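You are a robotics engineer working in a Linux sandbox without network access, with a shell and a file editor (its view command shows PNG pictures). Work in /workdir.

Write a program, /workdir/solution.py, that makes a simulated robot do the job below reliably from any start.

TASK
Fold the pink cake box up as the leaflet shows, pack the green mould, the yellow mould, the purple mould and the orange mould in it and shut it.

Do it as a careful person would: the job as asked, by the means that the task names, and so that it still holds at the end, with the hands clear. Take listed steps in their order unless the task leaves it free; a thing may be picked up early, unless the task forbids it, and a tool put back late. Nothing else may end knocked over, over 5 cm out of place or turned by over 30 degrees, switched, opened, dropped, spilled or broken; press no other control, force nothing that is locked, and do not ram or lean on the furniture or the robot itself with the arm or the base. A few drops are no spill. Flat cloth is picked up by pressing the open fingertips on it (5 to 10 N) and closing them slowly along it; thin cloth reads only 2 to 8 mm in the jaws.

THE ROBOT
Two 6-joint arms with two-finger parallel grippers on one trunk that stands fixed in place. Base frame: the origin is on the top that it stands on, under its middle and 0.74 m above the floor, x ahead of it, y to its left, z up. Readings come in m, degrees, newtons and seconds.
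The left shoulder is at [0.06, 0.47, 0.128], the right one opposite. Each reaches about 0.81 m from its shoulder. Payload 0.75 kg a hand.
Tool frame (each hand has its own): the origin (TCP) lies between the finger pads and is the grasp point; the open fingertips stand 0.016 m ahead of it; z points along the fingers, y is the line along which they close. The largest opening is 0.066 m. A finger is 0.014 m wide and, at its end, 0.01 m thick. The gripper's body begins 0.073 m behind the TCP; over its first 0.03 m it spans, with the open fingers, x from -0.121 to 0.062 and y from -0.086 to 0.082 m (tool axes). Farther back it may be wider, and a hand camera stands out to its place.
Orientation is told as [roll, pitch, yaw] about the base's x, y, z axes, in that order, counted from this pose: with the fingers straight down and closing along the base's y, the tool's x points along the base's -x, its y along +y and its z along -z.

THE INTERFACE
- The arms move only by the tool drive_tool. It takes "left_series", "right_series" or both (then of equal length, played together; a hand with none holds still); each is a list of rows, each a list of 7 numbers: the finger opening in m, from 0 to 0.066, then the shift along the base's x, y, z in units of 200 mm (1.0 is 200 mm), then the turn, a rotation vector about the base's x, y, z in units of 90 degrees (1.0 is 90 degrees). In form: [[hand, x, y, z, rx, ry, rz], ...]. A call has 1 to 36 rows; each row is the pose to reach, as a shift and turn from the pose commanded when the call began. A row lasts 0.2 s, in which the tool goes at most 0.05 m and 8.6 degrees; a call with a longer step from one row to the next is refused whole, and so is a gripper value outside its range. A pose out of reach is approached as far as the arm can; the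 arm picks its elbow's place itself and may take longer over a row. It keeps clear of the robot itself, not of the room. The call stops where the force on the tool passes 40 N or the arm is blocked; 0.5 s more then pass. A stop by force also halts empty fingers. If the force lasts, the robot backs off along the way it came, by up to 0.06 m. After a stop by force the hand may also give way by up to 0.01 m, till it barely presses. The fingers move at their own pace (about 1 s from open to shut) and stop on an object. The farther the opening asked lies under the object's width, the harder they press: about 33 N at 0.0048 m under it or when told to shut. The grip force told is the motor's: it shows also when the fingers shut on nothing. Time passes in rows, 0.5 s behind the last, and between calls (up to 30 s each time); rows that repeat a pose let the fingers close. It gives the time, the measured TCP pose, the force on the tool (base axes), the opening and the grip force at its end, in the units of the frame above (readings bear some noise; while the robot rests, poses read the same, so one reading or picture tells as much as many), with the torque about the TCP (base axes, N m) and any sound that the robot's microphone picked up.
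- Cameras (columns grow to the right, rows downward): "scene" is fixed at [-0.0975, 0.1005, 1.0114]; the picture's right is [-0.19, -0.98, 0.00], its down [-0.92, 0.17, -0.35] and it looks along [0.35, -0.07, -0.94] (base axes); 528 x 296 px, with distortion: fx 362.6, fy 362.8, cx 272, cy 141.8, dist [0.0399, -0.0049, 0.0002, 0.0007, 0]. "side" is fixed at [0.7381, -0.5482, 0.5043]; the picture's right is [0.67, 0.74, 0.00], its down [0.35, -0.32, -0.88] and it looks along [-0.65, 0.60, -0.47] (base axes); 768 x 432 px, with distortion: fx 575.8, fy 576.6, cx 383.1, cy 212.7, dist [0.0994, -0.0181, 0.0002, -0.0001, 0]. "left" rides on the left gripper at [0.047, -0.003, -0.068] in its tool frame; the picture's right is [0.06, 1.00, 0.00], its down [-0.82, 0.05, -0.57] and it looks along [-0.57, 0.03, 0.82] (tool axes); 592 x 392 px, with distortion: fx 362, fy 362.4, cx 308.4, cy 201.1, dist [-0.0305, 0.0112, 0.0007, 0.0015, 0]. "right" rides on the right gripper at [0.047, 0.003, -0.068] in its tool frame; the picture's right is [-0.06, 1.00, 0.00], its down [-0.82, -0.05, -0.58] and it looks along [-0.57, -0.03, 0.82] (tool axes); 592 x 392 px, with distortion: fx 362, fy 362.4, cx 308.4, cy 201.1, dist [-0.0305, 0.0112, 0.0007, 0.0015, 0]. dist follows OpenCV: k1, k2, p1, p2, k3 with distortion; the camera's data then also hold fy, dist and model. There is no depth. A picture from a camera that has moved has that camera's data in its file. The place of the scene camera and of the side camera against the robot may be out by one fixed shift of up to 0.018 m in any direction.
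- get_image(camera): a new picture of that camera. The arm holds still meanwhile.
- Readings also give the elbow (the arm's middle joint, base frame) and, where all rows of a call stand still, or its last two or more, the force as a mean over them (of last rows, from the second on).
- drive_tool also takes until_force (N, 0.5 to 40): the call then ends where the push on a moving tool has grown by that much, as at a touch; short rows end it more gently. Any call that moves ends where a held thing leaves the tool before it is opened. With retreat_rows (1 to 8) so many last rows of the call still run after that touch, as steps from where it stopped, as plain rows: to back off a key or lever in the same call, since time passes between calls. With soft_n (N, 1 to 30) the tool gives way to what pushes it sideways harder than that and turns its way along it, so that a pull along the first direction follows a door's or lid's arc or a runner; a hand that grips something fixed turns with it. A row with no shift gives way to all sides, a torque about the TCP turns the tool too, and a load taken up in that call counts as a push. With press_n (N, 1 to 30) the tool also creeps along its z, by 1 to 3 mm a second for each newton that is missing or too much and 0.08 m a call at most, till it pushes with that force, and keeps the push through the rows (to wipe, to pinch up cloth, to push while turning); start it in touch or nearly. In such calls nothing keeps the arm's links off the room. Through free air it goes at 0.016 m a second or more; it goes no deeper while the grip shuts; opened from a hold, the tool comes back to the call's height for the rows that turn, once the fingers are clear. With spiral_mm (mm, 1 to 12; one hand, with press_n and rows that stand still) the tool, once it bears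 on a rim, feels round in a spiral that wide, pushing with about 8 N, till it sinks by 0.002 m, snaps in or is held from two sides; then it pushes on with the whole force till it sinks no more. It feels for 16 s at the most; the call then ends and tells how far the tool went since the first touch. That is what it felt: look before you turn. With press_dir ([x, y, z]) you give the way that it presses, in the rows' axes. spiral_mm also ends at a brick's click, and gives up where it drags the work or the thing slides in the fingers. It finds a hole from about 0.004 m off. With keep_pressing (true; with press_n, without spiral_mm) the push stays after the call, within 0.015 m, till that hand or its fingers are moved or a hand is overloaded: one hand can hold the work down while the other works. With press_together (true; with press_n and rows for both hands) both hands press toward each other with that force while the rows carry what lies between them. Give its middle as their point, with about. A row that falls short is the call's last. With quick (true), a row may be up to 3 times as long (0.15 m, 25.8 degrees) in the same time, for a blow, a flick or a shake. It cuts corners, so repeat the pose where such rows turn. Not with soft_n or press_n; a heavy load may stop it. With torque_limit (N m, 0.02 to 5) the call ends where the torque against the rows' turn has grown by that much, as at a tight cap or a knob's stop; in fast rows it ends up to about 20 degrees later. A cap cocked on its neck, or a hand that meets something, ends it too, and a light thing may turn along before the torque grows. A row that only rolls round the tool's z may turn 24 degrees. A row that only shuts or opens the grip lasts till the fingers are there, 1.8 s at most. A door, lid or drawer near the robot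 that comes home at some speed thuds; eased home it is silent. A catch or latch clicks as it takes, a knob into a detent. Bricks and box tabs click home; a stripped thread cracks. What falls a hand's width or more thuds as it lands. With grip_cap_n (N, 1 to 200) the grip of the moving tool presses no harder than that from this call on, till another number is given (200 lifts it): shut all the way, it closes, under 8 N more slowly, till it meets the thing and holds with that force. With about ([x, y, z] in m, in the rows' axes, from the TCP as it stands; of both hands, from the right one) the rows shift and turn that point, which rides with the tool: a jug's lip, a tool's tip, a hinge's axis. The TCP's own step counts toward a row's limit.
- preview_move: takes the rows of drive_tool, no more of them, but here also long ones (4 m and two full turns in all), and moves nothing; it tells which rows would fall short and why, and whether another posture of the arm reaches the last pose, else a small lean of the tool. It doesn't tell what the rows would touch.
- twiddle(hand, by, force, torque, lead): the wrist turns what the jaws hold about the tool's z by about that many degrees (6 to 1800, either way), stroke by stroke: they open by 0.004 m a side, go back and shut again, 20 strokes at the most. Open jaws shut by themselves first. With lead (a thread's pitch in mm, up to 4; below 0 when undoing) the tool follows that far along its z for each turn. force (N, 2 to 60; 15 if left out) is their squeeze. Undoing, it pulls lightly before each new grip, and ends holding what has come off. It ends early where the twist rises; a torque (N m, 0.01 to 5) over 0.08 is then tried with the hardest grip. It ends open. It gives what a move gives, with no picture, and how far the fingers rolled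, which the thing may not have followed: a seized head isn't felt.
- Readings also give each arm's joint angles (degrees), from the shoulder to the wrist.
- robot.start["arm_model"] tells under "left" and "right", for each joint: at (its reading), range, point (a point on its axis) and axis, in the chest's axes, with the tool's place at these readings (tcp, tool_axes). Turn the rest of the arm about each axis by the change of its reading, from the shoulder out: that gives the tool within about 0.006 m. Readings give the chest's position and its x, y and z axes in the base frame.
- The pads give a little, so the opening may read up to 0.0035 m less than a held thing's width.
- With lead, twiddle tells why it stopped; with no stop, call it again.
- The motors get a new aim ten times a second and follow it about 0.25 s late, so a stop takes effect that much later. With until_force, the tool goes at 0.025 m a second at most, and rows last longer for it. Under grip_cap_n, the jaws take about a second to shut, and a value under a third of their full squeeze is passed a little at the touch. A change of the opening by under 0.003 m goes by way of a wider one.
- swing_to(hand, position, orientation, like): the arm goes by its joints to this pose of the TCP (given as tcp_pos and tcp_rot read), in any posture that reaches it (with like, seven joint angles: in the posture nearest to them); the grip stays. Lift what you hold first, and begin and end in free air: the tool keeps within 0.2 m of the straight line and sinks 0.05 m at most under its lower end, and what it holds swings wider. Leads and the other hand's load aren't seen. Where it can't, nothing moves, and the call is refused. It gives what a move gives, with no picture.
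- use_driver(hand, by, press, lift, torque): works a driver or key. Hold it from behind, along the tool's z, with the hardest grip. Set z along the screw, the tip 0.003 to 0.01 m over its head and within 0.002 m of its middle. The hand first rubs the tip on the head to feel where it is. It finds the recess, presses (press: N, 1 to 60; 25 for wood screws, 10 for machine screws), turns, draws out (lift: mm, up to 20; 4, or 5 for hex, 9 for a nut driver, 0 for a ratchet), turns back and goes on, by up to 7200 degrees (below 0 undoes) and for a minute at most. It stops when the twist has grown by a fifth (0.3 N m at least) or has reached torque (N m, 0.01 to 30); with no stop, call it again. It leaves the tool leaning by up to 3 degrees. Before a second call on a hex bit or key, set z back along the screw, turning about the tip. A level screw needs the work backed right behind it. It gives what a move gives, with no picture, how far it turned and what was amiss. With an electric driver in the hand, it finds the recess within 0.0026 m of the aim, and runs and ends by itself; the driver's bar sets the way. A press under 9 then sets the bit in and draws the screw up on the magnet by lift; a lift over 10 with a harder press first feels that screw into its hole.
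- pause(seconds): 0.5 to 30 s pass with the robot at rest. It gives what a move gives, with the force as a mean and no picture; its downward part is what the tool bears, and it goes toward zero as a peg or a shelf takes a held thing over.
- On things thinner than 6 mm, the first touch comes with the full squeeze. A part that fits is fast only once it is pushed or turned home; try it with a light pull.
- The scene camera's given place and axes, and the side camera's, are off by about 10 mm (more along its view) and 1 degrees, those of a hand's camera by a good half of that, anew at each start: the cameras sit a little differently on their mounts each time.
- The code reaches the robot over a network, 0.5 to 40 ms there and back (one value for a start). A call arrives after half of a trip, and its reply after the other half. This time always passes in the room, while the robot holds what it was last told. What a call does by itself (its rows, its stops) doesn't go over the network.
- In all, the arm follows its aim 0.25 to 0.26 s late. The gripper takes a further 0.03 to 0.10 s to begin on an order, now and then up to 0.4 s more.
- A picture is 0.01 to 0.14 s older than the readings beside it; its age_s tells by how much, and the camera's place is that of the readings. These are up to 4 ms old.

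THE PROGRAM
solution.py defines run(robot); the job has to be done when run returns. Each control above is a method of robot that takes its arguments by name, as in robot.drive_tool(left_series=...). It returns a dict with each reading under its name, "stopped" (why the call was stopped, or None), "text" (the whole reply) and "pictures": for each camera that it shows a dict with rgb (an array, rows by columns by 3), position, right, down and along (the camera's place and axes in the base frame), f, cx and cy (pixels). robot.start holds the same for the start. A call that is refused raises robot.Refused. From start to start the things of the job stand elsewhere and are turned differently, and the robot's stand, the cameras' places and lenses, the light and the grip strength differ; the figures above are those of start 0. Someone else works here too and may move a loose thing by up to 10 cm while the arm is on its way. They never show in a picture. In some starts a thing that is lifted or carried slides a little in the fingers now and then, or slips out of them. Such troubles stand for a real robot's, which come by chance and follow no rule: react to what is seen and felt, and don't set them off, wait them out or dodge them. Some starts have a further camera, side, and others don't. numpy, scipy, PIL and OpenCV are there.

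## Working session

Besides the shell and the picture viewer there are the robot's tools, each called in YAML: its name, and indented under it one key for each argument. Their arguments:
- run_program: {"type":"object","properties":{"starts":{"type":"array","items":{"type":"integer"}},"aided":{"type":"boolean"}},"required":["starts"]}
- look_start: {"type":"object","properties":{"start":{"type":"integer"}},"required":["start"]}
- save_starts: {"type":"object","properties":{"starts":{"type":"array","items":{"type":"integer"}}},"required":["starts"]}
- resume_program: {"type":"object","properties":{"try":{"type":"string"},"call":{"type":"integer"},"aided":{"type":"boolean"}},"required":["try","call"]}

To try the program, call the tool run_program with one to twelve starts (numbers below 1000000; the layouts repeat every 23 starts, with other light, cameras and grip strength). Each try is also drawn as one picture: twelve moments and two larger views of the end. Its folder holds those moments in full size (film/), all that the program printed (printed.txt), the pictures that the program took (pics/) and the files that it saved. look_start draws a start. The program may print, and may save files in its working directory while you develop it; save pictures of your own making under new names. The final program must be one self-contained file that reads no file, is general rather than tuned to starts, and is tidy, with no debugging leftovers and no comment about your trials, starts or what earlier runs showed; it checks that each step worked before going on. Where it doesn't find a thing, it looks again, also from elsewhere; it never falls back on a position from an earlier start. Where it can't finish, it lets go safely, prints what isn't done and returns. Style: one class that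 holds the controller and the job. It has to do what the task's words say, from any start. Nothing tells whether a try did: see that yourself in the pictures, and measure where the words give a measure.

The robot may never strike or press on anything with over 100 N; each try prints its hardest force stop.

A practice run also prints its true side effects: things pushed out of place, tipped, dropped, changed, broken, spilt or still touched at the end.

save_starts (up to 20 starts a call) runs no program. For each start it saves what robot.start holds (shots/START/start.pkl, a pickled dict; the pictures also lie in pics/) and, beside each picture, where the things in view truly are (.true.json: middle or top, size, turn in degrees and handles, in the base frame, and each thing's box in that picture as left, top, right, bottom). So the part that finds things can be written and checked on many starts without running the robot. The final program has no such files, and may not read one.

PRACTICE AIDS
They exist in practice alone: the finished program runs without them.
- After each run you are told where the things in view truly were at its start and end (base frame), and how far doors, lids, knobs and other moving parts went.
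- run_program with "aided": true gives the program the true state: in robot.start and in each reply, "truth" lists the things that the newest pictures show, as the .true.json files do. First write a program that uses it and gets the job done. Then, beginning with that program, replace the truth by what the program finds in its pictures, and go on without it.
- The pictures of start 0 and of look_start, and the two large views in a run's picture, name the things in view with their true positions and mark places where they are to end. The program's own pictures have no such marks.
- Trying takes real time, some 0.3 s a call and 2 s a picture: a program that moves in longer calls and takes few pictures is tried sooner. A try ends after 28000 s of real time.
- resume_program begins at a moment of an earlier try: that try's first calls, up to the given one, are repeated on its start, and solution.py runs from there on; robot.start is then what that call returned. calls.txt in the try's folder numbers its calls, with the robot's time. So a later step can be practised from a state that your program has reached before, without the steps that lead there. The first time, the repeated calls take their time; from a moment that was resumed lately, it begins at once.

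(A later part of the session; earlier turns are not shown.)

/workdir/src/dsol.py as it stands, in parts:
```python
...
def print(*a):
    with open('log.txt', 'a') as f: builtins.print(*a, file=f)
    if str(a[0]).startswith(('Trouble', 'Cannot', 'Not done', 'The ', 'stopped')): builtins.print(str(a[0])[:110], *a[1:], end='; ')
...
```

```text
truly, at the start (base frame, m): pink cake box middle [0.188, -0.077, 0.002], turned 118.0 degrees; mould middle [0.248, 0.32, 0.02], turned -177.0 degrees; pink cake box inside top [0.184, -0.079, 0.003], turned 118.0 degrees; mould middle [0.164, 0.315, 0.02], turned -170.0 degrees; mould middle [0.253, 0.236, 0.02], turned -163.0 degrees; mould middle [0.169, 0.231, 0.02], turned -156.0 degrees; pink cake box left inner wall middle [0.28, -0.252, 0.002], turned to 0.0 degrees (shut 90.0, open 0.0); pink cake box left wall top middle [0.266, -0.225, 0.002], turned to 0.0 degrees (shut 90.0, open 0.0); small white board middle [0.209, 0.276, 0.005], turned -177.0 degrees; pink cake box left outer wall middle [0.251, -0.198, 0.002], turned to -0.0 degrees (shut 90.0, open 0.0); pink cake box left front ear middle [0.319, -0.153, 0.002], turned to -0.0 degrees (shut 90.0, open 0.0); pink cake box left back ear middle [0.176, -0.228, 0.002], turned to 0.0 degrees (shut 90.0, open 0.0); pink cake box left lid wing middle [0.098, -0.257, 0.002], turned to 0.0 degrees (shut 90.0, open 0.0)
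truly, at the end (base frame, m): pink cake box middle [0.237, 0.033, 0.002], turned 92.0 degrees; mould middle [0.223, -0.032, 0.013], turned -172.0 degrees; pink cake box inside top [0.233, 0.033, 0.003], turned 92.0 degrees; mould middle [0.226, 0.012, 0.013], turned -166.0 degrees; mould middle [0.227, 0.055, 0.013], turned -162.0 degrees; mould middle [0.222, 0.099, 0.013], turned -151.0 degrees; small white board middle [0.209, 0.276, 0.005], turned -177.0 degrees; pink cake box right wall top middle [0.234, 0.138, 0.058], turned to 86.4 degrees (shut 90.0, open 0.0); pink cake box right front ear middle [0.265, 0.139, 0.029], turned to 89.5 degrees (shut 90.0, open 0.0); pink cake box right outer wall middle [0.234, 0.141, 0.03], turned to 89.5 degrees (shut 90.0, open 0.0); pink cake box right inner wall middle [0.234, 0.134, 0.03], turned to 92.9 degrees (shut 90.0, open 0.0); pink cake box right lid wing middle [0.234, 0.129, 0.035], turned to 91.1 degrees (shut 90.0, open 0.0); pink cake box right back ear middle [0.205, 0.137, 0.028], turned to 89.5 degrees (shut 90.0, open 0.0); pink cake box left wall top middle [0.241, -0.072, 0.058], turned to 85.4 degrees (shut 90.0, open 0.0); pink cake box left front ear middle [0.272, -0.071, 0.029], turned to 89.5 degrees (shut 90.0, open 0.0); pink cake box left outer wall middle [0.241, -0.076, 0.03], turned to 89.5 degrees (shut 90.0, open 0.0)
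truly, parts that move: pink cake box left inner wall turns from 90 (shut) to 0 (open) degrees: 0 at the start, 0 to 110.4 on the way, 93.9 at the end; pink cake box left wall top turns from 90 (shut) to 0 (open) degrees: 0 at the start, 0 to 98.7 on the way, 85.4 at the end; pink cake box left outer wall turns from 90 (shut) to 0 (open) degrees: -0 at the start, -0.1 to 90.5 on the way, 89.5 at the end; pink cake box left front ear turns from 90 (shut) to 0 (open) degrees: -0 at the start, -24.5 to 155.9 on the way, 89.5 at the end; pink cake box left back ear turns from 90 (shut) to 0 (open) degrees: 0 at the start, -38.9 to 142.9 on the way, 89.5 at the end; pink cake box left lid wing turns from 90 (shut) to 0 (open) degrees: 0 at the start, 0 to 156.4 on the way, 92.6 at the end; pink cake box back wall turns from 90 (shut) to 0 (open) degrees: -0 at the start, -0.1 to 156.4 on the way, 91.4 at the end; pink cake box front wall turns from 90 (shut) to 0 (open) degrees: -0 at the start, -0 to 146.8 on the way, 88.6 at the end
The box is packed and shut.

start 100: the program ran to its end; ended at 1036 s after 409 calls; force stops 1, the hardest at 50 N; side effects: none; picture: runs/078_start100/film.png
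truly, at the start (base frame, m): pink cake box middle [0.189, -0.118, 0.002], turned 89.0 degrees; mould middle [0.048, 0.302, 0.02], turned -117.0 degrees; pink cake box inside top [0.185, -0.118, 0.003], turned 89.0 degrees; mould middle [0.01, 0.227, 0.02], turned -110.0 degrees; mould middle [0.123, 0.264, 0.02], turned -103.0 degrees; mould middle [0.085, 0.189, 0.02], turned -96.0 degrees; pink cake box left front ear middle [0.267, -0.248, 0.002], turned to -0.0 degrees (shut 90.0, open 0.0); pink cake box left inner wall middle [0.185, -0.317, 0.002], turned to 0.0 degrees (shut 90.0, open 0.0); pink cake box left wall top middle [0.186, -0.286, 0.002], turned to 0.0 degrees (shut 90.0, open 0.0); pink cake box left outer wall middle [0.186, -0.254, 0.002], turned to -0.0 degrees (shut 90.0, open 0.0); small white board middle [0.067, 0.245, 0.005], turned -117.0 degrees; pink cake box left back ear middle [0.106, -0.245, 0.002], turned to 0.0 degrees (shut 90.0, open 0.0); pink cake box front wall middle [0.271, -0.119, 0.002], turned to -0.0 degrees (shut 90.0, open 0.0)
truly, at the end (base frame, m): pink cake box middle [0.237, 0.035, 0.002], turned 90.0 degrees; mould middle [0.222, -0.028, 0.013], turned -27.0 degrees; pink cake box inside top [0.233, 0.035, 0.003], turned 90.0 degrees; mould middle [0.224, 0.016, 0.013], turned -17.0 degrees; mould middle [0.226, 0.059, 0.013], turned -101.0 degrees; mould middle [0.225, 0.104, 0.013], turned 177.0 degrees; pink cake box right wall top middle [0.237, 0.14, 0.058], turned to 85.3 degrees (shut 90.0, open 0.0); pink cake box right front ear middle [0.268, 0.14, 0.029], turned to 89.5 degrees (shut 90.0, open 0.0); pink cake box right outer wall middle [0.237, 0.143, 0.03], turned to 89.5 degrees (shut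 90.0, open 0.0); pink cake box right inner wall middle [0.237, 0.136, 0.031], turned to 94.0 degrees (shut 90.0, open 0.0); pink cake box right lid wing middle [0.237, 0.131, 0.035], turned to 91.6 degrees (shut 90.0, open 0.0); pink cake box right back ear middle [0.207, 0.14, 0.028], turned to 89.5 degrees (shut 90.0, open 0.0); small white board middle [0.067, 0.244, 0.005], turned -117.0 degrees; pink cake box left wall top middle [0.238, -0.071, 0.058], turned to 85.9 degrees (shut 90.0, open 0.0); pink cake box left front ear middle [0.269, -0.07, 0.029], turned to 89.5 degrees (shut 90.0, open 0.0); pink cake box left outer wall middle [0.238, -0.074, 0.03], turned to 89.5 degrees (shut 90.0, open 0.0)
truly, parts that move: pink cake box left front ear turns from 90 (shut) to 0 (open) degrees: -0 at the start, -25.8 to 159.8 on the way, 89.5 at the end; pink cake box left inner wall turns from 90 (shut) to 0 (open) degrees: 0 at the start, 0 to 111.6 on the way, 93.4 at the end; pink cake box left wall top turns from 90 (shut) to 0 (open) degrees: 0 at the start, 0 to 98.6 on the way, 85.9 at the end; pink cake box left outer wall turns from 90 (shut) to 0 (open) degrees: -0 at the start, -0 to 90.7 on the way, 89.5 at the end; pink cake box left back ear turns from 90 (shut) to 0 (open) degrees: 0 at the start, -39.2 to 143.4 on the way, 89.5 at the end; pink cake box front wall turns from 90 (shut) to 0 (open) degrees: -0 at the start, -0 to 147.2 on the way, 88.3 at the end; pink cake box left lid wing turns from 90 (shut) to 0 (open) degrees: 0 at the start, 0 to 159.2 on the way, 92.8 at the end; pink cake box back wall turns from 90 (shut) to 0 (open) degrees: -0 at the start, -0.1 to 156.5 on the way, 91.4 at the end
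Trouble with getting the orange mould packed: stopped in row 1 (left hand): the force on the tool passed its limit at 50 N (the readings are from after the stop); the commanded pose is now the measured one
The box is packed and shut.

start 103: the program ran to its end; ended at 1031 s after 400 calls; force stops 0; side effects: none; picture: runs/078_start103/film.png
truly, at the start (base frame, m): pink cake box middle [0.222, -0.118, 0.002], turned 89.0 degrees; mould middle [0.07, 0.339, 0.02], turned -129.0 degrees; pink cake box inside top [0.218, -0.118, 0.003], turned 89.0 degrees; mould middle [0.017, 0.274, 0.02], turned -122.0 degrees; mould middle [0.135, 0.286, 0.02], turned -115.0 degrees; mould middle [0.083, 0.221, 0.02], turned -108.0 degrees; pink cake box left inner wall middle [0.218, -0.317, 0.002], turned to 0.0 degrees (shut 90.0, open 0.0); pink cake box left front ear middle [0.3, -0.248, 0.002], turned to -0.0 degrees (shut 90.0, open 0.0); pink cake box left wall top middle [0.218, -0.286, 0.002], turned to 0.0 degrees (shut 90.0, open 0.0); pink cake box left outer wall middle [0.219, -0.255, 0.002], turned to -0.0 degrees (shut 90.0, open 0.0); small white board middle [0.076, 0.28, 0.005], turned -129.0 degrees; pink cake box left back ear middle [0.139, -0.245, 0.002], turned to 0.0 degrees (shut 90.0, open 0.0); pink cake box right inner wall middle [0.226, 0.08, 0.002], turned to 0.0 degrees (shut 90.0, open 0.0); pink cake box front wall middle [0.304, -0.12, 0.002], turned to -0.0 degrees (shut 90.0, open 0.0); pink cake box right wall top middle [0.225, 0.05, 0.002], turned to 0.0 degrees (shut 90.0, open 0.0)
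truly, at the end (base frame, m): pink cake box middle [0.257, 0.028, 0.002], turned 90.0 degrees; mould middle [0.244, -0.038, 0.013], turned -38.0 degrees; pink cake box inside top [0.253, 0.028, 0.003], turned 90.0 degrees; mould middle [0.241, 0.008, 0.013], turned -29.0 degrees; mould middle [0.244, 0.052, 0.013], turned -110.0 degrees; mould middle [0.244, 0.098, 0.013], turned -79.0 degrees; pink cake box right wall top middle [0.257, 0.133, 0.058], turned to 86.6 degrees (shut 90.0, open 0.0); pink cake box right front ear middle [0.288, 0.133, 0.029], turned to 89.4 degrees (shut 90.0, open 0.0); pink cake box right outer wall middle [0.257, 0.136, 0.03], turned to 89.5 degrees (shut 90.0, open 0.0); pink cake box right inner wall middle [0.257, 0.129, 0.03], turned to 92.7 degrees (shut 90.0, open 0.0); pink cake box right lid wing middle [0.256, 0.124, 0.035], turned to 91.2 degrees (shut 90.0, open 0.0); pink cake box right back ear middle [0.227, 0.133, 0.028], turned to 89.5 degrees (shut 90.0, open 0.0); small white board middle [0.076, 0.28, 0.005], turned -129.0 degrees; pink cake box left wall top middle [0.257, -0.077, 0.058], turned to 86.3 degrees (shut 90.0, open 0.0); pink cake box left front ear middle [0.288, -0.077, 0.029], turned to 89.4 degrees (shut 90.0, open 0.0); pink cake box left outer wall middle [0.257, -0.081, 0.03], turned to 89.5 degrees (shut 90.0, open 0.0)
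truly, parts that move: pink cake box left inner wall turns from 90 (shut) to 0 (open) degrees: 0 at the start, 0 to 111.1 on the way, 92.9 at the end; pink cake box left front ear turns from 90 (shut) to 0 (open) degrees: -0 at the start, -25.9 to 157.7 on the way, 89.4 at the end; pink cake box left wall top turns from 90 (shut) to 0 (open) degrees: 0 at the start, 0 to 98.2 on the way, 86.3 at the end; pink cake box left outer wall turns from 90 (shut) to 0 (open) degrees: -0 at the start, -0 to 90.7 on the way, 89.5 at the end; pink cake box left back ear turns from 90 (shut) to 0 (open) degrees: 0 at the start, -38.6 to 145.3 on the way, 89.5 at the end; pink cake box right inner wall turns from 90 (shut) to 0 (open) degrees: 0 at the start, 0 to 110.8 on the way, 92.7 at the end; pink cake box front wall turns from 90 (shut) to 0 (open) degrees: -0 at the start, -0 to 147.2 on the way, 88 at the end; pink cake box right wall top turns from 90 (shut) to 0 (open) degrees: 0 at the start, 0 to 98.6 on the way, 86.6 at the end
Trouble with getting the orange mould packed: the orange mould is no longer where it was
The box is packed and shut.

start 104: the program ran to its end; ended at 1042 s after 408 calls; force stops 0; side effects: none; picture: runs/078_start104/film.png
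truly, at the start (base frame, m): pink cake box middle [0.156, -0.022, 0.002], turned 106.0 degrees; mould middle [0.108, 0.334, 0.021], turned 173.0 degrees; pink cake box inside top [0.152, -0.023, 0.003], turned 106.0 degrees; mould middle [0.024, 0.344, 0.021], turned -180.0 degrees; mould middle [0.098, 0.251, 0.021], turned -173.0 degrees; mould middle [0.014, 0.261, 0.021], turned -166.0 degrees; pink cake box left inner wall middle [0.209, -0.214, 0.002], turned to -0.0 degrees (shut 90.0, open 0.0); pink cake box left wall top middle [0.201, -0.184, 0.002], turned to -0.0 degrees (shut 90.0, open 0.0); pink cake box left front ear middle [0.268, -0.124, 0.002], turned to 0.0 degrees (shut 90.0, open 0.0); small white board middle [0.061, 0.298, 0.006], turned 173.0 degrees; pink cake box left outer wall middle [0.192, -0.154, 0.002], turned to -0.0 degrees (shut 90.0, open 0.0)
truly, at the end (base frame, m): pink cake box middle [0.186, 0.045, 0.002], turned 89.0 degrees; mould middle [0.167, -0.019, 0.013], turned -124.0 degrees; pink cake box inside top [0.182, 0.045, 0.003], turned 89.0 degrees; mould middle [0.173, 0.024, 0.013], turned -94.0 degrees; mould middle [0.171, 0.068, 0.013], turned -171.0 degrees; mould middle [0.172, 0.115, 0.013], turned -130.0 degrees; pink cake box right wall top middle [0.188, 0.15, 0.058], turned to 85.6 degrees (shut 90.0, open 0.0); pink cake box right front ear middle [0.22, 0.149, 0.029], turned to 89.5 degrees (shut 90.0, open 0.0); pink cake box right outer wall middle [0.188, 0.153, 0.03], turned to 89.5 degrees (shut 90.0, open 0.0); pink cake box right inner wall middle [0.188, 0.146, 0.031], turned to 93.6 degrees (shut 90.0, open 0.0); pink cake box right lid wing middle [0.188, 0.142, 0.035], turned to 88.9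 degrees (shut 90.0, open 0.0); pink cake box right back ear middle [0.159, 0.151, 0.028], turned to 89.5 degrees (shut 90.0, open 0.0); small white board middle [0.059, 0.297, 0.005], turned 172.0 degrees; pink cake box left wall top middle [0.183, -0.06, 0.058], turned to 84.6 degrees (shut 90.0, open 0.0); pink cake box left front ear middle [0.214, -0.061, 0.029], turned to 89.5 degrees (shut 90.0, open 0.0); pink cake box front wall middle [0.241, 0.044, 0.029], turned to 88.1 degrees (shut 90.0, open 0.0)
truly, parts that move: pink cake box left inner wall turns from 90 (shut) to 0 (open) degrees: -0 at the start, -0 to 112.1 on the way, 94.6 at the end; pink cake box left wall top turns from 90 (shut) to 0 (open) degrees: -0 at the start, -0 to 98.9 on the way, 84.6 at the end; pink cake box left front ear turns from 90 (shut) to 0 (open) degrees: 0 at the start, -25.5 to 168 on the way, 89.5 at the end; pink cake box left outer wall turns from 90 (shut) to 0 (open) degrees: -0 at the start, -0.3 to 90.8 on the way, 89.5 at the end; pink cake box left back ear turns from 90 (shut) to 0 (open) degrees: 0 at the start, -40.7 to 143.2 on the way, 89.5 at the end; pink cake box left lid wing turns from 90 (shut) to 0 (open) degrees: 0 at the start, 0 to 158.6 on the way, 91.3 at the end; pink cake box right front ear turns from 90 (shut) to 0 (open) degrees: -0 at the start, -25.5 to 157.7 on the way, 89.5 at the end; pink cake box right inner wall turns from 90 (shut) to 0 (open) degrees: -0 at the start, -0.1 to 111.5 on the way, 93.6 at the end
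Trouble with getting the orange mould packed: the orange mould is no longer where it was
The box is packed and shut.

start 106: the program ran to its end; ended at 1067 s after 412 calls; force stops 0; side effects: none; picture: runs/078_start106/film.png
truly, at the start (base frame, m): pink cake box middle [0.159, -0.149, 0.002], turned 53.0 degrees; mould middle [0.094, 0.223, 0.02], turned 62.0 degrees; pink cake box inside top [0.156, -0.147, 0.003], turned 53.0 degrees; mould middle [0.134, 0.297, 0.02], turned 69.0 degrees; mould middle [0.02, 0.263, 0.02], turned 76.0 degrees; mould middle [0.06, 0.337, 0.02], turned 83.0 degrees; pink cake box right inner wall middle [0.278, 0.009, 0.002], turned to 0.0 degrees (shut 90.0, open 0.0); pink cake box right wall top middle [0.26, -0.015, 0.002], turned to 0.0 degrees (shut 90.0, open 0.0); pink cake box right outer wall middle [0.241, -0.04, 0.002], turned to -0.0 degrees (shut 90.0, open 0.0); pink cake box right front ear middle [0.301, -0.095, 0.002], turned to -0.0 degrees (shut 90.0, open 0.0); pink cake box right back ear middle [0.172, 0.002, 0.002], turned to 0.0 degrees (shut 90.0, open 0.0); pink cake box right lid wing middle [0.099, 0.043, 0.002], turned to 0.0 degrees (shut 90.0, open 0.0); pink cake box front wall middle [0.224, -0.199, 0.002], turned to -0.0 degrees (shut 90.0, open 0.0); pink cake box back wall middle [0.093, -0.1, 0.002], turned to -0.0 degrees (shut 90.0, open 0.0); pink cake box lid middle [0.029, -0.052, 0.002], turned to -0.0 degrees (shut 90.0, open 0.0); small white board middle [0.077, 0.28, 0.005], turned 62.0 degrees
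truly, at the end (base frame, m): pink cake box middle [0.267, 0.024, 0.002], turned 90.0 degrees; mould middle [0.245, -0.038, 0.013], turned 54.0 degrees; pink cake box inside top [0.263, 0.024, 0.003], turned 90.0 degrees; mould middle [0.254, 0.005, 0.013], turned 102.0 degrees; mould middle [0.253, 0.048, 0.013], turned 102.0 degrees; mould middle [0.253, 0.091, 0.013], turned 175.0 degrees; pink cake box right wall top middle [0.267, 0.129, 0.058], turned to 85.9 degrees (shut 90.0, open 0.0); pink cake box right front ear middle [0.299, 0.129, 0.029], turned to 89.5 degrees (shut 90.0, open 0.0); pink cake box right outer wall middle [0.268, 0.132, 0.03], turned to 89.6 degrees (shut 90.0, open 0.0); pink cake box right inner wall middle [0.267, 0.126, 0.031], turned to 94.3 degrees (shut 90.0, open 0.0); pink cake box right lid wing middle [0.267, 0.12, 0.035], turned to 92.6 degrees (shut 90.0, open 0.0); pink cake box right back ear middle [0.238, 0.129, 0.028], turned to 89.5 degrees (shut 90.0, open 0.0); small white board middle [0.077, 0.28, 0.005], turned 62.0 degrees; pink cake box left wall top middle [0.266, -0.081, 0.058], turned to 84.9 degrees (shut 90.0, open 0.0); pink cake box left front ear middle [0.297, -0.081, 0.029], turned to 89.5 degrees (shut 90.0, open 0.0); pink cake box left outer wall middle [0.266, -0.085, 0.03], turned to 89.5 degrees (shut 90.0, open 0.0)
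truly, parts that move: pink cake box right inner wall turns from 90 (shut) to 0 (open) degrees: 0 at the start, 0 to 111.9 on the way, 94.3 at the end; pink cake box right wall top turns from 90 (shut) to 0 (open) degrees: 0 at the start, 0 to 98.6 on the way, 85.9 at the end; pink cake box right outer wall turns from 90 (shut) to 0 (open) degrees: -0 at the start, -0 to 90.5 on the way, 89.6 at the end; pink cake box right front ear turns from 90 (shut) to 0 (open) degrees: -0 at the start, -27.2 to 156.2 on the way, 89.5 at the end; pink cake box right back ear turns from 90 (shut) to 0 (open) degrees: 0 at the start, -55.2 to 144.5 on the way, 89.5 at the end; pink cake box right lid wing turns from 90 (shut) to 0 (open) degrees: 0 at the start, 0 to 156.6 on the way, 92.6 at the end; pink cake box front wall turns from 90 (shut) to 0 (open) degrees: -0 at the start, -0 to 147.6 on the way, 88.4 at the end; pink cake box back wall turns from 90 (shut) to 0 (open) degrees: -0 at the start, -0.1 to 155.4 on the way, 91.4 at the end
Trouble with getting the yellow mould packed: the yellow mould is no longer where it was
The box is packed and shut.

start 110: the program ran to its end; ended at 1012 s after 397 calls; force stops 0; side effects: none; picture: runs/078_start110/film.png
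truly, at the start (base frame, m): pink cake box middle [0.268, 0.026, 0.002], turned 77.0 degrees; mould middle [0.207, 0.257, 0.02], turned 83.0 degrees; pink cake box inside top [0.264, 0.027, 0.003], turned 77.0 degrees; mould middle [0.218, 0.34, 0.02], turned 90.0 degrees; mould middle [0.124, 0.267, 0.02], turned 97.0 degrees; mould middle [0.134, 0.351, 0.02], turned 104.0 degrees; small white board middle [0.171, 0.304, 0.005], turned 83.0 degrees; pink cake box right inner wall middle [0.314, 0.219, 0.002], turned to 0.0 degrees (shut 90.0, open 0.0); pink cake box right wall top middle [0.307, 0.189, 0.002], turned to 0.0 degrees (shut 90.0, open 0.0); pink cake box right back ear middle [0.219, 0.169, 0.002], turned to 0.0 degrees (shut 90.0, open 0.0); pink cake box right outer wall middle [0.299, 0.159, 0.002], turned to -0.0 degrees (shut 90.0, open 0.0); pink cake box left inner wall middle [0.222, -0.168, 0.002], turned to 0.0 degrees (shut 90.0, open 0.0); pink cake box left front ear middle [0.317, -0.118, 0.002], turned to -0.0 degrees (shut 90.0, open 0.0); pink cake box right lid wing middle [0.136, 0.178, 0.002], turned to 0.0 degrees (shut 90.0, open 0.0); pink cake box left wall top middle [0.229, -0.138, 0.002], turned to 0.0 degrees (shut 90.0, open 0.0); pink cake box right front ear middle [0.376, 0.132, 0.002], turned to -0.0 degrees (shut 90.0, open 0.0)
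truly, at the end (base frame, m): pink cake box middle [0.272, 0.02, 0.002], turned 90.0 degrees; mould middle [0.257, -0.044, 0.013], turned 71.0 degrees; pink cake box inside top [0.268, 0.02, 0.003], turned 90.0 degrees; mould middle [0.258, -0.001, 0.013], turned 88.0 degrees; mould middle [0.259, 0.042, 0.013], turned 98.0 degrees; mould middle [0.259, 0.086, 0.013], turned 135.0 degrees; small white board middle [0.171, 0.304, 0.005], turned 83.0 degrees; pink cake box right wall top middle [0.272, 0.126, 0.058], turned to 86.2 degrees (shut 90.0, open 0.0); pink cake box right front ear middle [0.303, 0.126, 0.029], turned to 89.5 degrees (shut 90.0, open 0.0); pink cake box right outer wall middle [0.272, 0.129, 0.03], turned to 89.6 degrees (shut 90.0, open 0.0); pink cake box right inner wall middle [0.272, 0.122, 0.03], turned to 93.9 degrees (shut 90.0, open 0.0); pink cake box right lid wing middle [0.271, 0.117, 0.035], turned to 91.6 degrees (shut 90.0, open 0.0); pink cake box right back ear middle [0.242, 0.125, 0.028], turned to 89.5 degrees (shut 90.0, open 0.0); pink cake box left wall top middle [0.272, -0.085, 0.058], turned to 84.6 degrees (shut 90.0, open 0.0); pink cake box left front ear middle [0.303, -0.085, 0.029], turned to 89.5 degrees (shut 90.0, open 0.0); pink cake box left outer wall middle [0.272, -0.088, 0.03], turned to 89.5 degrees (shut 90.0, open 0.0)
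truly, parts that move: pink cake box right inner wall turns from 90 (shut) to 0 (open) degrees: 0 at the start, 0 to 112.5 on the way, 93.9 at the end; pink cake box right wall top turns from 90 (shut) to 0 (open) degrees: 0 at the start, 0 to 98.7 on the way, 86.2 at the end; pink cake box right back ear turns from 90 (shut) to 0 (open) degrees: 0 at the start, -54.9 to 145.5 on the way, 89.5 at the end; pink cake box right outer wall turns from 90 (shut) to 0 (open) degrees: -0 at the start, -0 to 90.6 on the way, 89.6 at the end; pink cake box left inner wall turns from 90 (shut) to 0 (open) degrees: 0 at the start, 0 to 111.5 on the way, 94.6 at the end; pink cake box left front ear turns from 90 (shut) to 0 (open) degrees: -0 at the start, -27.8 to 158.2 on the way, 89.5 at the end; pink cake box right lid wing turns from 90 (shut) to 0 (open) degrees: 0 at the start, 0 to 154.8 on the way, 91.6 at the end; pink cake box left wall top turns from 90 (shut) to 0 (open) degrees: 0 at the start, 0 to 98.8 on the way, 84.6 at the end
The box is packed and shut.

start 111: the program ran to its end; ended at 1121 s after 403 calls; force stops 0; side effects: none; picture: runs/078_start111/film.png
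truly, at the start (base frame, m): pink cake box middle [0.249, -0.083, 0.002], turned 126.0 degrees; mould middle [0.016, 0.231, 0.02], turned -73.0 degrees; pink cake box inside top [0.246, -0.085, 0.003], turned 126.0 degrees; mould middle [0.041, 0.15, 0.02], turned -66.0 degrees; mould middle [0.096, 0.256, 0.02], turned -59.0 degrees; mould middle [0.121, 0.176, 0.02], turned -52.0 degrees; pink cake box left inner wall middle [0.365, -0.244, 0.002], turned to 0.0 degrees (shut 90.0, open 0.0); pink cake box left wall top middle [0.347, -0.219, 0.002], turned to 0.0 degrees (shut 90.0, open 0.0); pink cake box left back ear middle [0.258, -0.234, 0.002], turned to 0.0 degrees (shut 90.0, open 0.0); pink cake box left outer wall middle [0.328, -0.194, 0.002], turned to -0.0 degrees (shut 90.0, open 0.0); pink cake box left lid wing middle [0.185, -0.273, 0.002], turned to 0.0 degrees (shut 90.0, open 0.0); pink cake box left front ear middle [0.389, -0.14, 0.002], turned to -0.0 degrees (shut 90.0, open 0.0); small white board middle [0.068, 0.203, 0.005], turned -73.0 degrees; pink cake box right front ear middle [0.239, 0.069, 0.002], turned to -0.0 degrees (shut 90.0, open 0.0); pink cake box back wall middle [0.182, -0.131, 0.002], turned to -0.0 degrees (shut 90.0, open 0.0); pink cake box lid middle [0.117, -0.178, 0.002], turned to -0.0 degrees (shut 90.0, open 0.0)
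truly, at the end (base frame, m): pink cake box middle [0.262, 0.023, 0.002], turned 91.0 degrees; mould middle [0.243, -0.041, 0.013], turned -11.0 degrees; pink cake box inside top [0.258, 0.023, 0.003], turned 91.0 degrees; mould middle [0.247, 0.002, 0.013], turned -32.0 degrees; mould middle [0.25, 0.046, 0.013], turned -61.0 degrees; mould middle [0.25, 0.089, 0.013], turned -141.0 degrees; pink cake box right wall top middle [0.261, 0.128, 0.058], turned to 85.8 degrees (shut 90.0, open 0.0); pink cake box right front ear middle [0.292, 0.129, 0.029], turned to 89.5 degrees (shut 90.0, open 0.0); pink cake box right outer wall middle [0.261, 0.132, 0.03], turned to 89.5 degrees (shut 90.0, open 0.0); pink cake box right inner wall middle [0.261, 0.125, 0.031], turned to 93.8 degrees (shut 90.0, open 0.0); pink cake box right lid wing middle [0.261, 0.119, 0.035], turned to 92.9 degrees (shut 90.0, open 0.0); pink cake box right back ear middle [0.231, 0.128, 0.028], turned to 89.5 degrees (shut 90.0, open 0.0); pink cake box left wall top middle [0.263, -0.082, 0.058], turned to 84.2 degrees (shut 90.0, open 0.0); pink cake box left front ear middle [0.294, -0.082, 0.029], turned to 89.5 degrees (shut 90.0, open 0.0); pink cake box left outer wall middle [0.263, -0.085, 0.03], turned to 89.5 degrees (shut 90.0, open 0.0); pink cake box left inner wall middle [0.263, -0.078, 0.031], turned to 95.1 degrees (shut 90.0, open 0.0)
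truly, parts that move: pink cake box left inner wall turns from 90 (shut) to 0 (open) degrees: 0 at the start, 0 to 110.8 on the way, 95.1 at the end; pink cake box left wall top turns from 90 (shut) to 0 (open) degrees: 0 at the start, 0 to 97.8 on the way, 84.2 at the end; pink cake box left back ear turns from 90 (shut) to 0 (open) degrees: 0 at the start, -37.8 to 141 on the way, 89.5 at the end; pink cake box left outer wall turns from 90 (shut) to 0 (open) degrees: -0 at the start, -0 to 90.5 on the way, 89.5 at the end; pink cake box left lid wing turns from 90 (shut) to 0 (open) degrees: 0 at the start, 0 to 155.5 on the way, 92.4 at the end; pink cake box left front ear turns from 90 (shut) to 0 (open) degrees: -0 at the start, -27.6 to 156.7 on the way, 89.5 at the end; pink cake box right front ear turns from 90 (shut) to 0 (open) degrees: -0 at the start, -27.6 to 154.5 on the way, 89.5 at the end; pink cake box back wall turns from 90 (shut) to 0 (open) degrees: -0 at the start, -0.1 to 155.1 on the way, 91.4 at the end
The box is packed and shut.

start 112: the program ran to its end; ended at 1127 s after 417 calls; force stops 0; side effects: none; picture: runs/078_start112/film.png
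truly, at the start (base frame, m): pink cake box middle [0.209, -0.101, 0.002], turned 81.0 degrees; mould middle [0.012, 0.239, 0.02], turned -82.0 degrees; pink cake box inside top [0.205, -0.1, 0.003], turned 81.0 degrees; mould middle [0.024, 0.156, 0.02], turned -75.0 degrees; mould middle [0.095, 0.251, 0.02], turned -68.0 degrees; mould middle [0.107, 0.168, 0.02], turned -61.0 degrees; pink cake box left front ear middle [0.269, -0.24, 0.002], turned to -0.0 degrees (shut 90.0, open 0.0); pink cake box left inner wall middle [0.179, -0.297, 0.002], turned to 0.0 degrees (shut 90.0, open 0.0); pink cake box left wall top middle [0.184, -0.267, 0.002], turned to 0.0 degrees (shut 90.0, open 0.0); pink cake box left outer wall middle [0.188, -0.236, 0.002], turned to -0.0 degrees (shut 90.0, open 0.0); pink cake box front wall middle [0.29, -0.113, 0.002], turned to -0.0 degrees (shut 90.0, open 0.0); pink cake box left back ear middle [0.11, -0.216, 0.002], turned to 0.0 degrees (shut 90.0, open 0.0)
truly, at the end (base frame, m): pink cake box middle [0.264, 0.024, 0.002], turned 90.0 degrees; mould middle [0.244, -0.04, 0.013], turned -31.0 degrees; mould middle [0.25, 0.004, 0.013], turned 22.0 degrees; mould middle [0.25, 0.047, 0.013], turned -64.0 degrees; mould middle [0.25, 0.092, 0.013], turned -90.0 degrees; pink cake box right wall top middle [0.264, 0.129, 0.058], turned to 86.8 degrees (shut 90.0, open 0.0); pink cake box right front ear middle [0.295, 0.129, 0.029], turned to 89.5 degrees (shut 90.0, open 0.0); pink cake box right outer wall middle [0.264, 0.132, 0.03], turned to 89.5 degrees (shut 90.0, open 0.0); pink cake box right inner wall middle [0.264, 0.125, 0.03], turned to 92.5 degrees (shut 90.0, open 0.0); pink cake box right lid wing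 middle [0.263, 0.119, 0.035], turned to 94.5 degrees (shut 90.0, open 0.0); pink cake box right back ear middle [0.234, 0.129, 0.028], turned to 89.5 degrees (shut 90.0, open 0.0); pink cake box left wall top middle [0.264, -0.081, 0.058], turned to 84.5 degrees (shut 90.0, open 0.0); pink cake box left front ear middle [0.295, -0.081, 0.029], turned to 89.5 degrees (shut 90.0, open 0.0); pink cake box left outer wall middle [0.264, -0.085, 0.03], turned to 89.5 degrees (shut 90.0, open 0.0); pink cake box left inner wall middle [0.264, -0.078, 0.031], turned to 94.7 degrees (shut 90.0, open 0.0); pink cake box left lid wing middle [0.264, -0.072, 0.035], turned to 93.0 degrees (shut 90.0, open 0.0)
truly, parts that move: pink cake box left front ear turns from 90 (shut) to 0 (open) degrees: -0 at the start, -26.1 to 154.8 on the way, 89.5 at the end; pink cake box left inner wall turns from 90 (shut) to 0 (open) degrees: 0 at the start, 0 to 111.1 on the way, 94.7 at the end; pink cake box left wall top turns from 90 (shut) to 0 (open) degrees: 0 at the start, 0 to 97.9 on the way, 84.5 at the end; pink cake box left outer wall turns from 90 (shut) to 0 (open) degrees: -0 at the start, -0.1 to 90.6 on the way, 89.5 at the end; pink cake box front wall turns from 90 (shut) to 0 (open) degrees: -0 at the start, -0 to 147.3 on the way, 88.2 at the end; pink cake box left back ear turns from 90 (shut) to 0 (open) degrees: 0 at the start, -35.9 to 146.1 on the way, 89.5 at the end; pink cake box left lid wing turns from 90 (shut) to 0 (open) degrees: 0 at the start, 0 to 156.6 on the way, 93 at the end; pink cake box back wall turns from 90 (shut) to 0 (open) degrees: -0 at the start, -0.1 to 155 on the way, 91.4 at the end
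Trouble with getting the yellow mould packed: the yellow mould is no longer where it was
The box is packed and shut.

start 114: the program ran to its end; ended at 1026 s after 397 calls; force stops 0; side effects: none; picture: runs/078_start114/film.png
truly, at the start (base frame, m): pink cake box middle [0.195, -0.073, 0.002], turned 118.0 degrees; mould middle [0.166, 0.288, 0.02], turned -58.0 degrees; pink cake box inside top [0.192, -0.075, 0.003], turned 118.0 degrees; mould middle [0.211, 0.218, 0.02], turned -51.0 degrees; mould middle [0.236, 0.333, 0.02], turned -44.0 degrees; mould middle [0.281, 0.263, 0.02], turned -37.0 degrees; pink cake box left inner wall middle [0.289, -0.248, 0.002], turned to 0.0 degrees (shut 90.0, open 0.0); small white board middle [0.224, 0.276, 0.005], turned -58.0 degrees; pink cake box left wall top middle [0.275, -0.221, 0.002], turned to 0.0 degrees (shut 90.0, open 0.0); pink cake box left outer wall middle [0.26, -0.194, 0.002], turned to -0.0 degrees (shut 90.0, open 0.0); pink cake box left back ear middle [0.185, -0.225, 0.002], turned to 0.0 degrees (shut 90.0, open 0.0); pink cake box left front ear middle [0.327, -0.149, 0.002], turned to -0.0 degrees (shut 90.0, open 0.0); pink cake box right front ear middle [0.206, 0.078, 0.002], turned to -0.0 degrees (shut 90.0, open 0.0); pink cake box left lid wing middle [0.107, -0.254, 0.002], turned to 0.0 degrees (shut 90.0, open 0.0); pink cake box right inner wall middle [0.101, 0.102, 0.002], turned to 0.0 degrees (shut 90.0, open 0.0); pink cake box right wall top middle [0.116, 0.074, 0.002], turned to 0.0 degrees (shut 90.0, open 0.0)
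truly, at the end (base frame, m): pink cake box middle [0.266, 0.022, 0.002], turned 89.0 degrees; mould middle [0.247, -0.041, 0.013], turned -40.0 degrees; pink cake box inside top [0.262, 0.022, 0.003], turned 89.0 degrees; mould middle [0.251, 0.003, 0.013], turned -48.0 degrees; mould middle [0.25, 0.045, 0.013], turned -45.0 degrees; mould middle [0.252, 0.089, 0.013], turned -44.0 degrees; small white board middle [0.223, 0.276, 0.005], turned -58.0 degrees; pink cake box right wall top middle [0.267, 0.127, 0.058], turned to 85.2 degrees (shut 90.0, open 0.0); pink cake box right front ear middle [0.298, 0.126, 0.029], turned to 89.5 degrees (shut 90.0, open 0.0); pink cake box right outer wall middle [0.267, 0.13, 0.03], turned to 89.5 degrees (shut 90.0, open 0.0); pink cake box right inner wall middle [0.267, 0.123, 0.031], turned to 94.1 degrees (shut 90.0, open 0.0); pink cake box right lid wing middle [0.267, 0.119, 0.035], turned to 89.1 degrees (shut 90.0, open 0.0); pink cake box right back ear middle [0.237, 0.127, 0.028], turned to 89.5 degrees (shut 90.0, open 0.0); pink cake box left wall top middle [0.265, -0.084, 0.058], turned to 87.2 degrees (shut 90.0, open 0.0); pink cake box left front ear middle [0.296, -0.084, 0.029], turned to 89.5 degrees (shut 90.0, open 0.0); pink cake box left outer wall middle [0.265, -0.087, 0.03], turned to 89.5 degrees (shut 90.0, open 0.0)
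truly, parts that move: pink cake box left inner wall turns from 90 (shut) to 0 (open) degrees: 0 at the start, 0 to 110.2 on the way, 92.1 at the end; pink cake box left wall top turns from 90 (shut) to 0 (open) degrees: 0 at the start, 0 to 98.4 on the way, 87.2 at the end; pink cake box left outer wall turns from 90 (shut) to 0 (open) degrees: -0 at the start, -0 to 91 on the way, 89.5 at the end; pink cake box left back ear turns from 90 (shut) to 0 (open) degrees: 0 at the start, -35.6 to 144.5 on the way, 89.5 at the end; pink cake box left front ear turns from 90 (shut) to 0 (open) degrees: -0 at the start, -26.1 to 166.8 on the way, 89.5 at the end; pink cake box right front ear turns from 90 (shut) to 0 (open) degrees: -0 at the start, -26.1 to 155.4 on the way, 89.5 at the end; pink cake box left lid wing turns from 90 (shut) to 0 (open) degrees: 0 at the start, 0 to 159.1 on the way, 92.7 at the end; pink cake box right inner wall turns from 90 (shut) to 0 (open) degrees: 0 at the start, 0 to 110.5 on the way, 94.1 at the end
The box is packed and shut.
```

```bash
cd /workdir; ls runs/078_start100 runs/078_start100/film; ls runs/078_start100/pics | wc -l; grep -n -i "stop\|force" runs/078_start100/calls.txt | head; python3 - <<'E'
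from PIL import Image
im=Image.open('/workdir/runs/078_start100/film.png'); print(im.size)
E
```

```text
runs/078_start100:
calls.txt
film
film.png
pics
printed.txt
solution.py

runs/078_start100/film:
00_0s.png
01_71s.png
02_134s.png
03_268s.png
04_382s.png
05_543s.png
06_619s.png
07_687s.png
08_761s.png
09_878s.png
10_966s.png
11_1036s.png
234
(1280, 1000)
```

View /workdir/runs/078_start100/film.png

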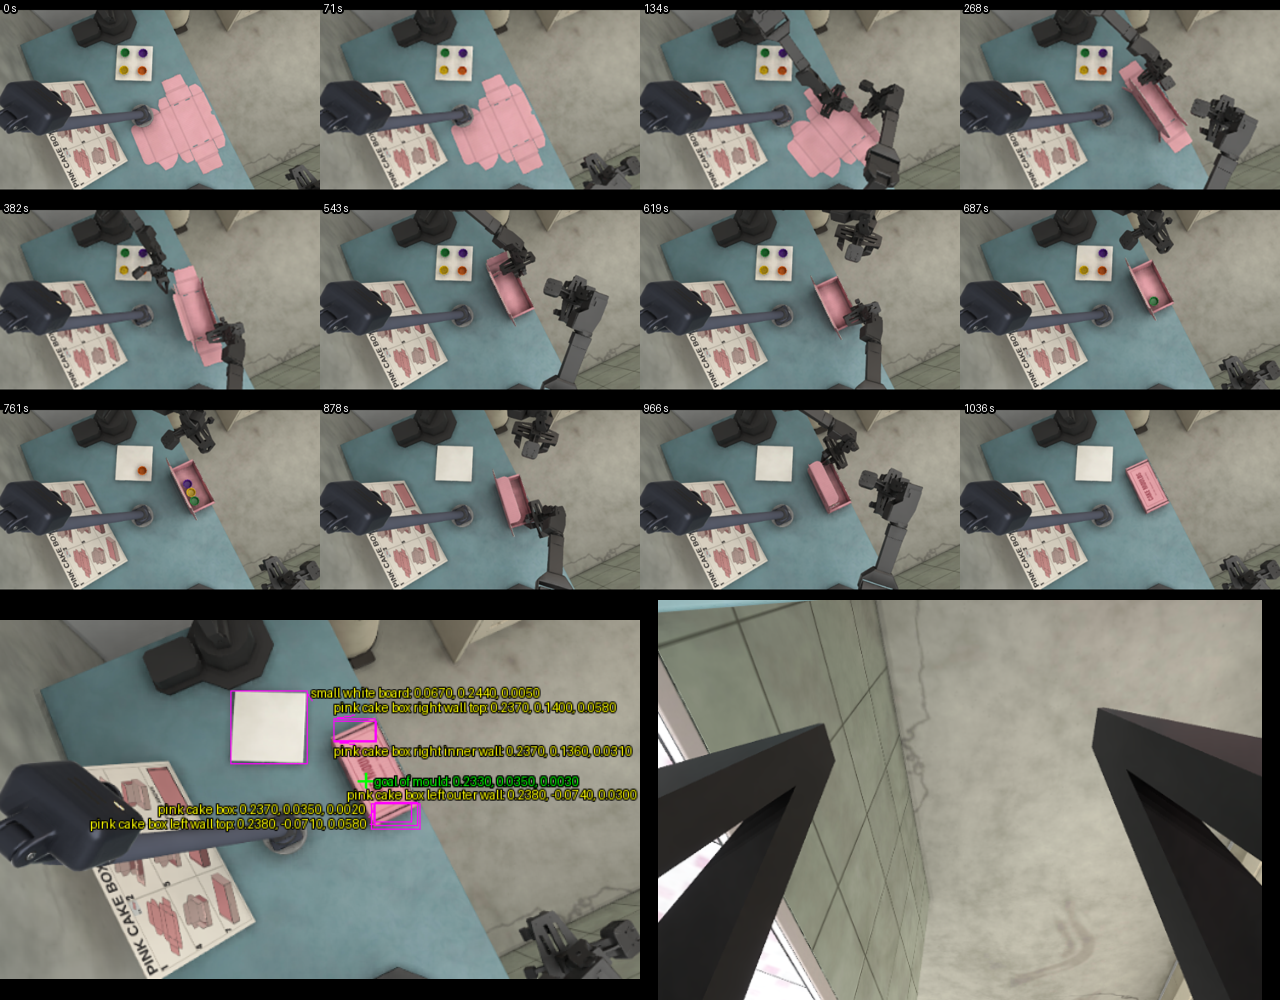

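```bash
cd /workdir; ls runs/078_start100/pics | tail -12; head -5 runs/078_start100/calls.txt | cut -c1-200; awk 'NR>=300 && NR<=345' runs/078_start100/calls.txt | cut -c1-160; cat tmp/mm.py
```

```text
425_scene.json
425_scene.png
431_left.json
431_left.png
432_scene.json
432_scene.png
438_left.json
438_left.png
440_right.json
440_right.png
441_scene.json
441_scene.png
1 1.1 s swing_to
2 2.4 s drive_tool
3 3.1 s swing_to
4 4.2 s drive_tool
5 4.2 s get_image
300 739.6 s get_image
301 741.1 s drive_tool
302 742.8 s drive_tool
303 744.9 s drive_tool
304 750.6 s drive_tool
305 752.8 s drive_tool
306 753.6 s drive_tool
307 755.4 s drive_tool
308 760.9 s drive_tool
309 760.9 s get_image
310 760.9 s get_image
311 763.0 s get_image
312 768.0 s drive_tool
313 768.0 s get_image
314 770.2 s drive_tool
315 770.2 s get_image
316 772.4 s drive_tool
317 772.4 s get_image
318 773.8 s drive_tool
319 774.6 s drive_tool
320 775.3 s swing_to
321 776.0 s swing_to
322 777.5 s drive_tool
323 781.0 s drive_tool
324 781.8 s drive_tool
325 785.1 s drive_tool
326 785.1 s get_image
327 788.5 s drive_tool
328 788.5 s get_image
329 788.6 s get_image
330 791.6 s get_image
331 798.1 s drive_tool
332 798.1 s get_image
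333 800.3 s drive_tool
334 800.3 s get_image
335 802.5 s drive_tool
336 802.5 s get_image
337 803.8 s drive_tool
338 805.7 s drive_tool
339 807.9 s drive_tool
340 818.0 s drive_tool
341 820.2 s drive_tool
342 821.1 s drive_tool
343 822.8 s drive_tool
344 833.1 s drive_tool
345 833.1 s get_image
import sys,cv2,numpy as np,os
# usage: mm.py out ncol width files...
out,nc,w=sys.argv[1],int(sys.argv[2]),int(sys.argv[3])
ims=[]
for f in sys.argv[4:]:
    im=cv2.imread(f); h=int(im.shape[0]*w/im.shape[1])
    im=cv2.resize(im,(w,h),interpolation=cv2.INTER_AREA if w<im.shape[1] else cv2.INTER_CUBIC)
    cv2.putText(im,os.path.basename(f)[:-4],(4,14),0,0.5,(0,255,255),1)
    ims.append(im)
H=max(i.shape[0] for i in ims)
ims=[np.pad(i,((0,H-i.shape[0]),(0,0),(0,0))) for i in ims]
while len(ims)%nc: ims.append(np.zeros_like(ims[0]))
cv2.imwrite(out,np.vstack([np.hstack(ims[i:i+nc]) for i in range(0,len(ims),nc)]))
```

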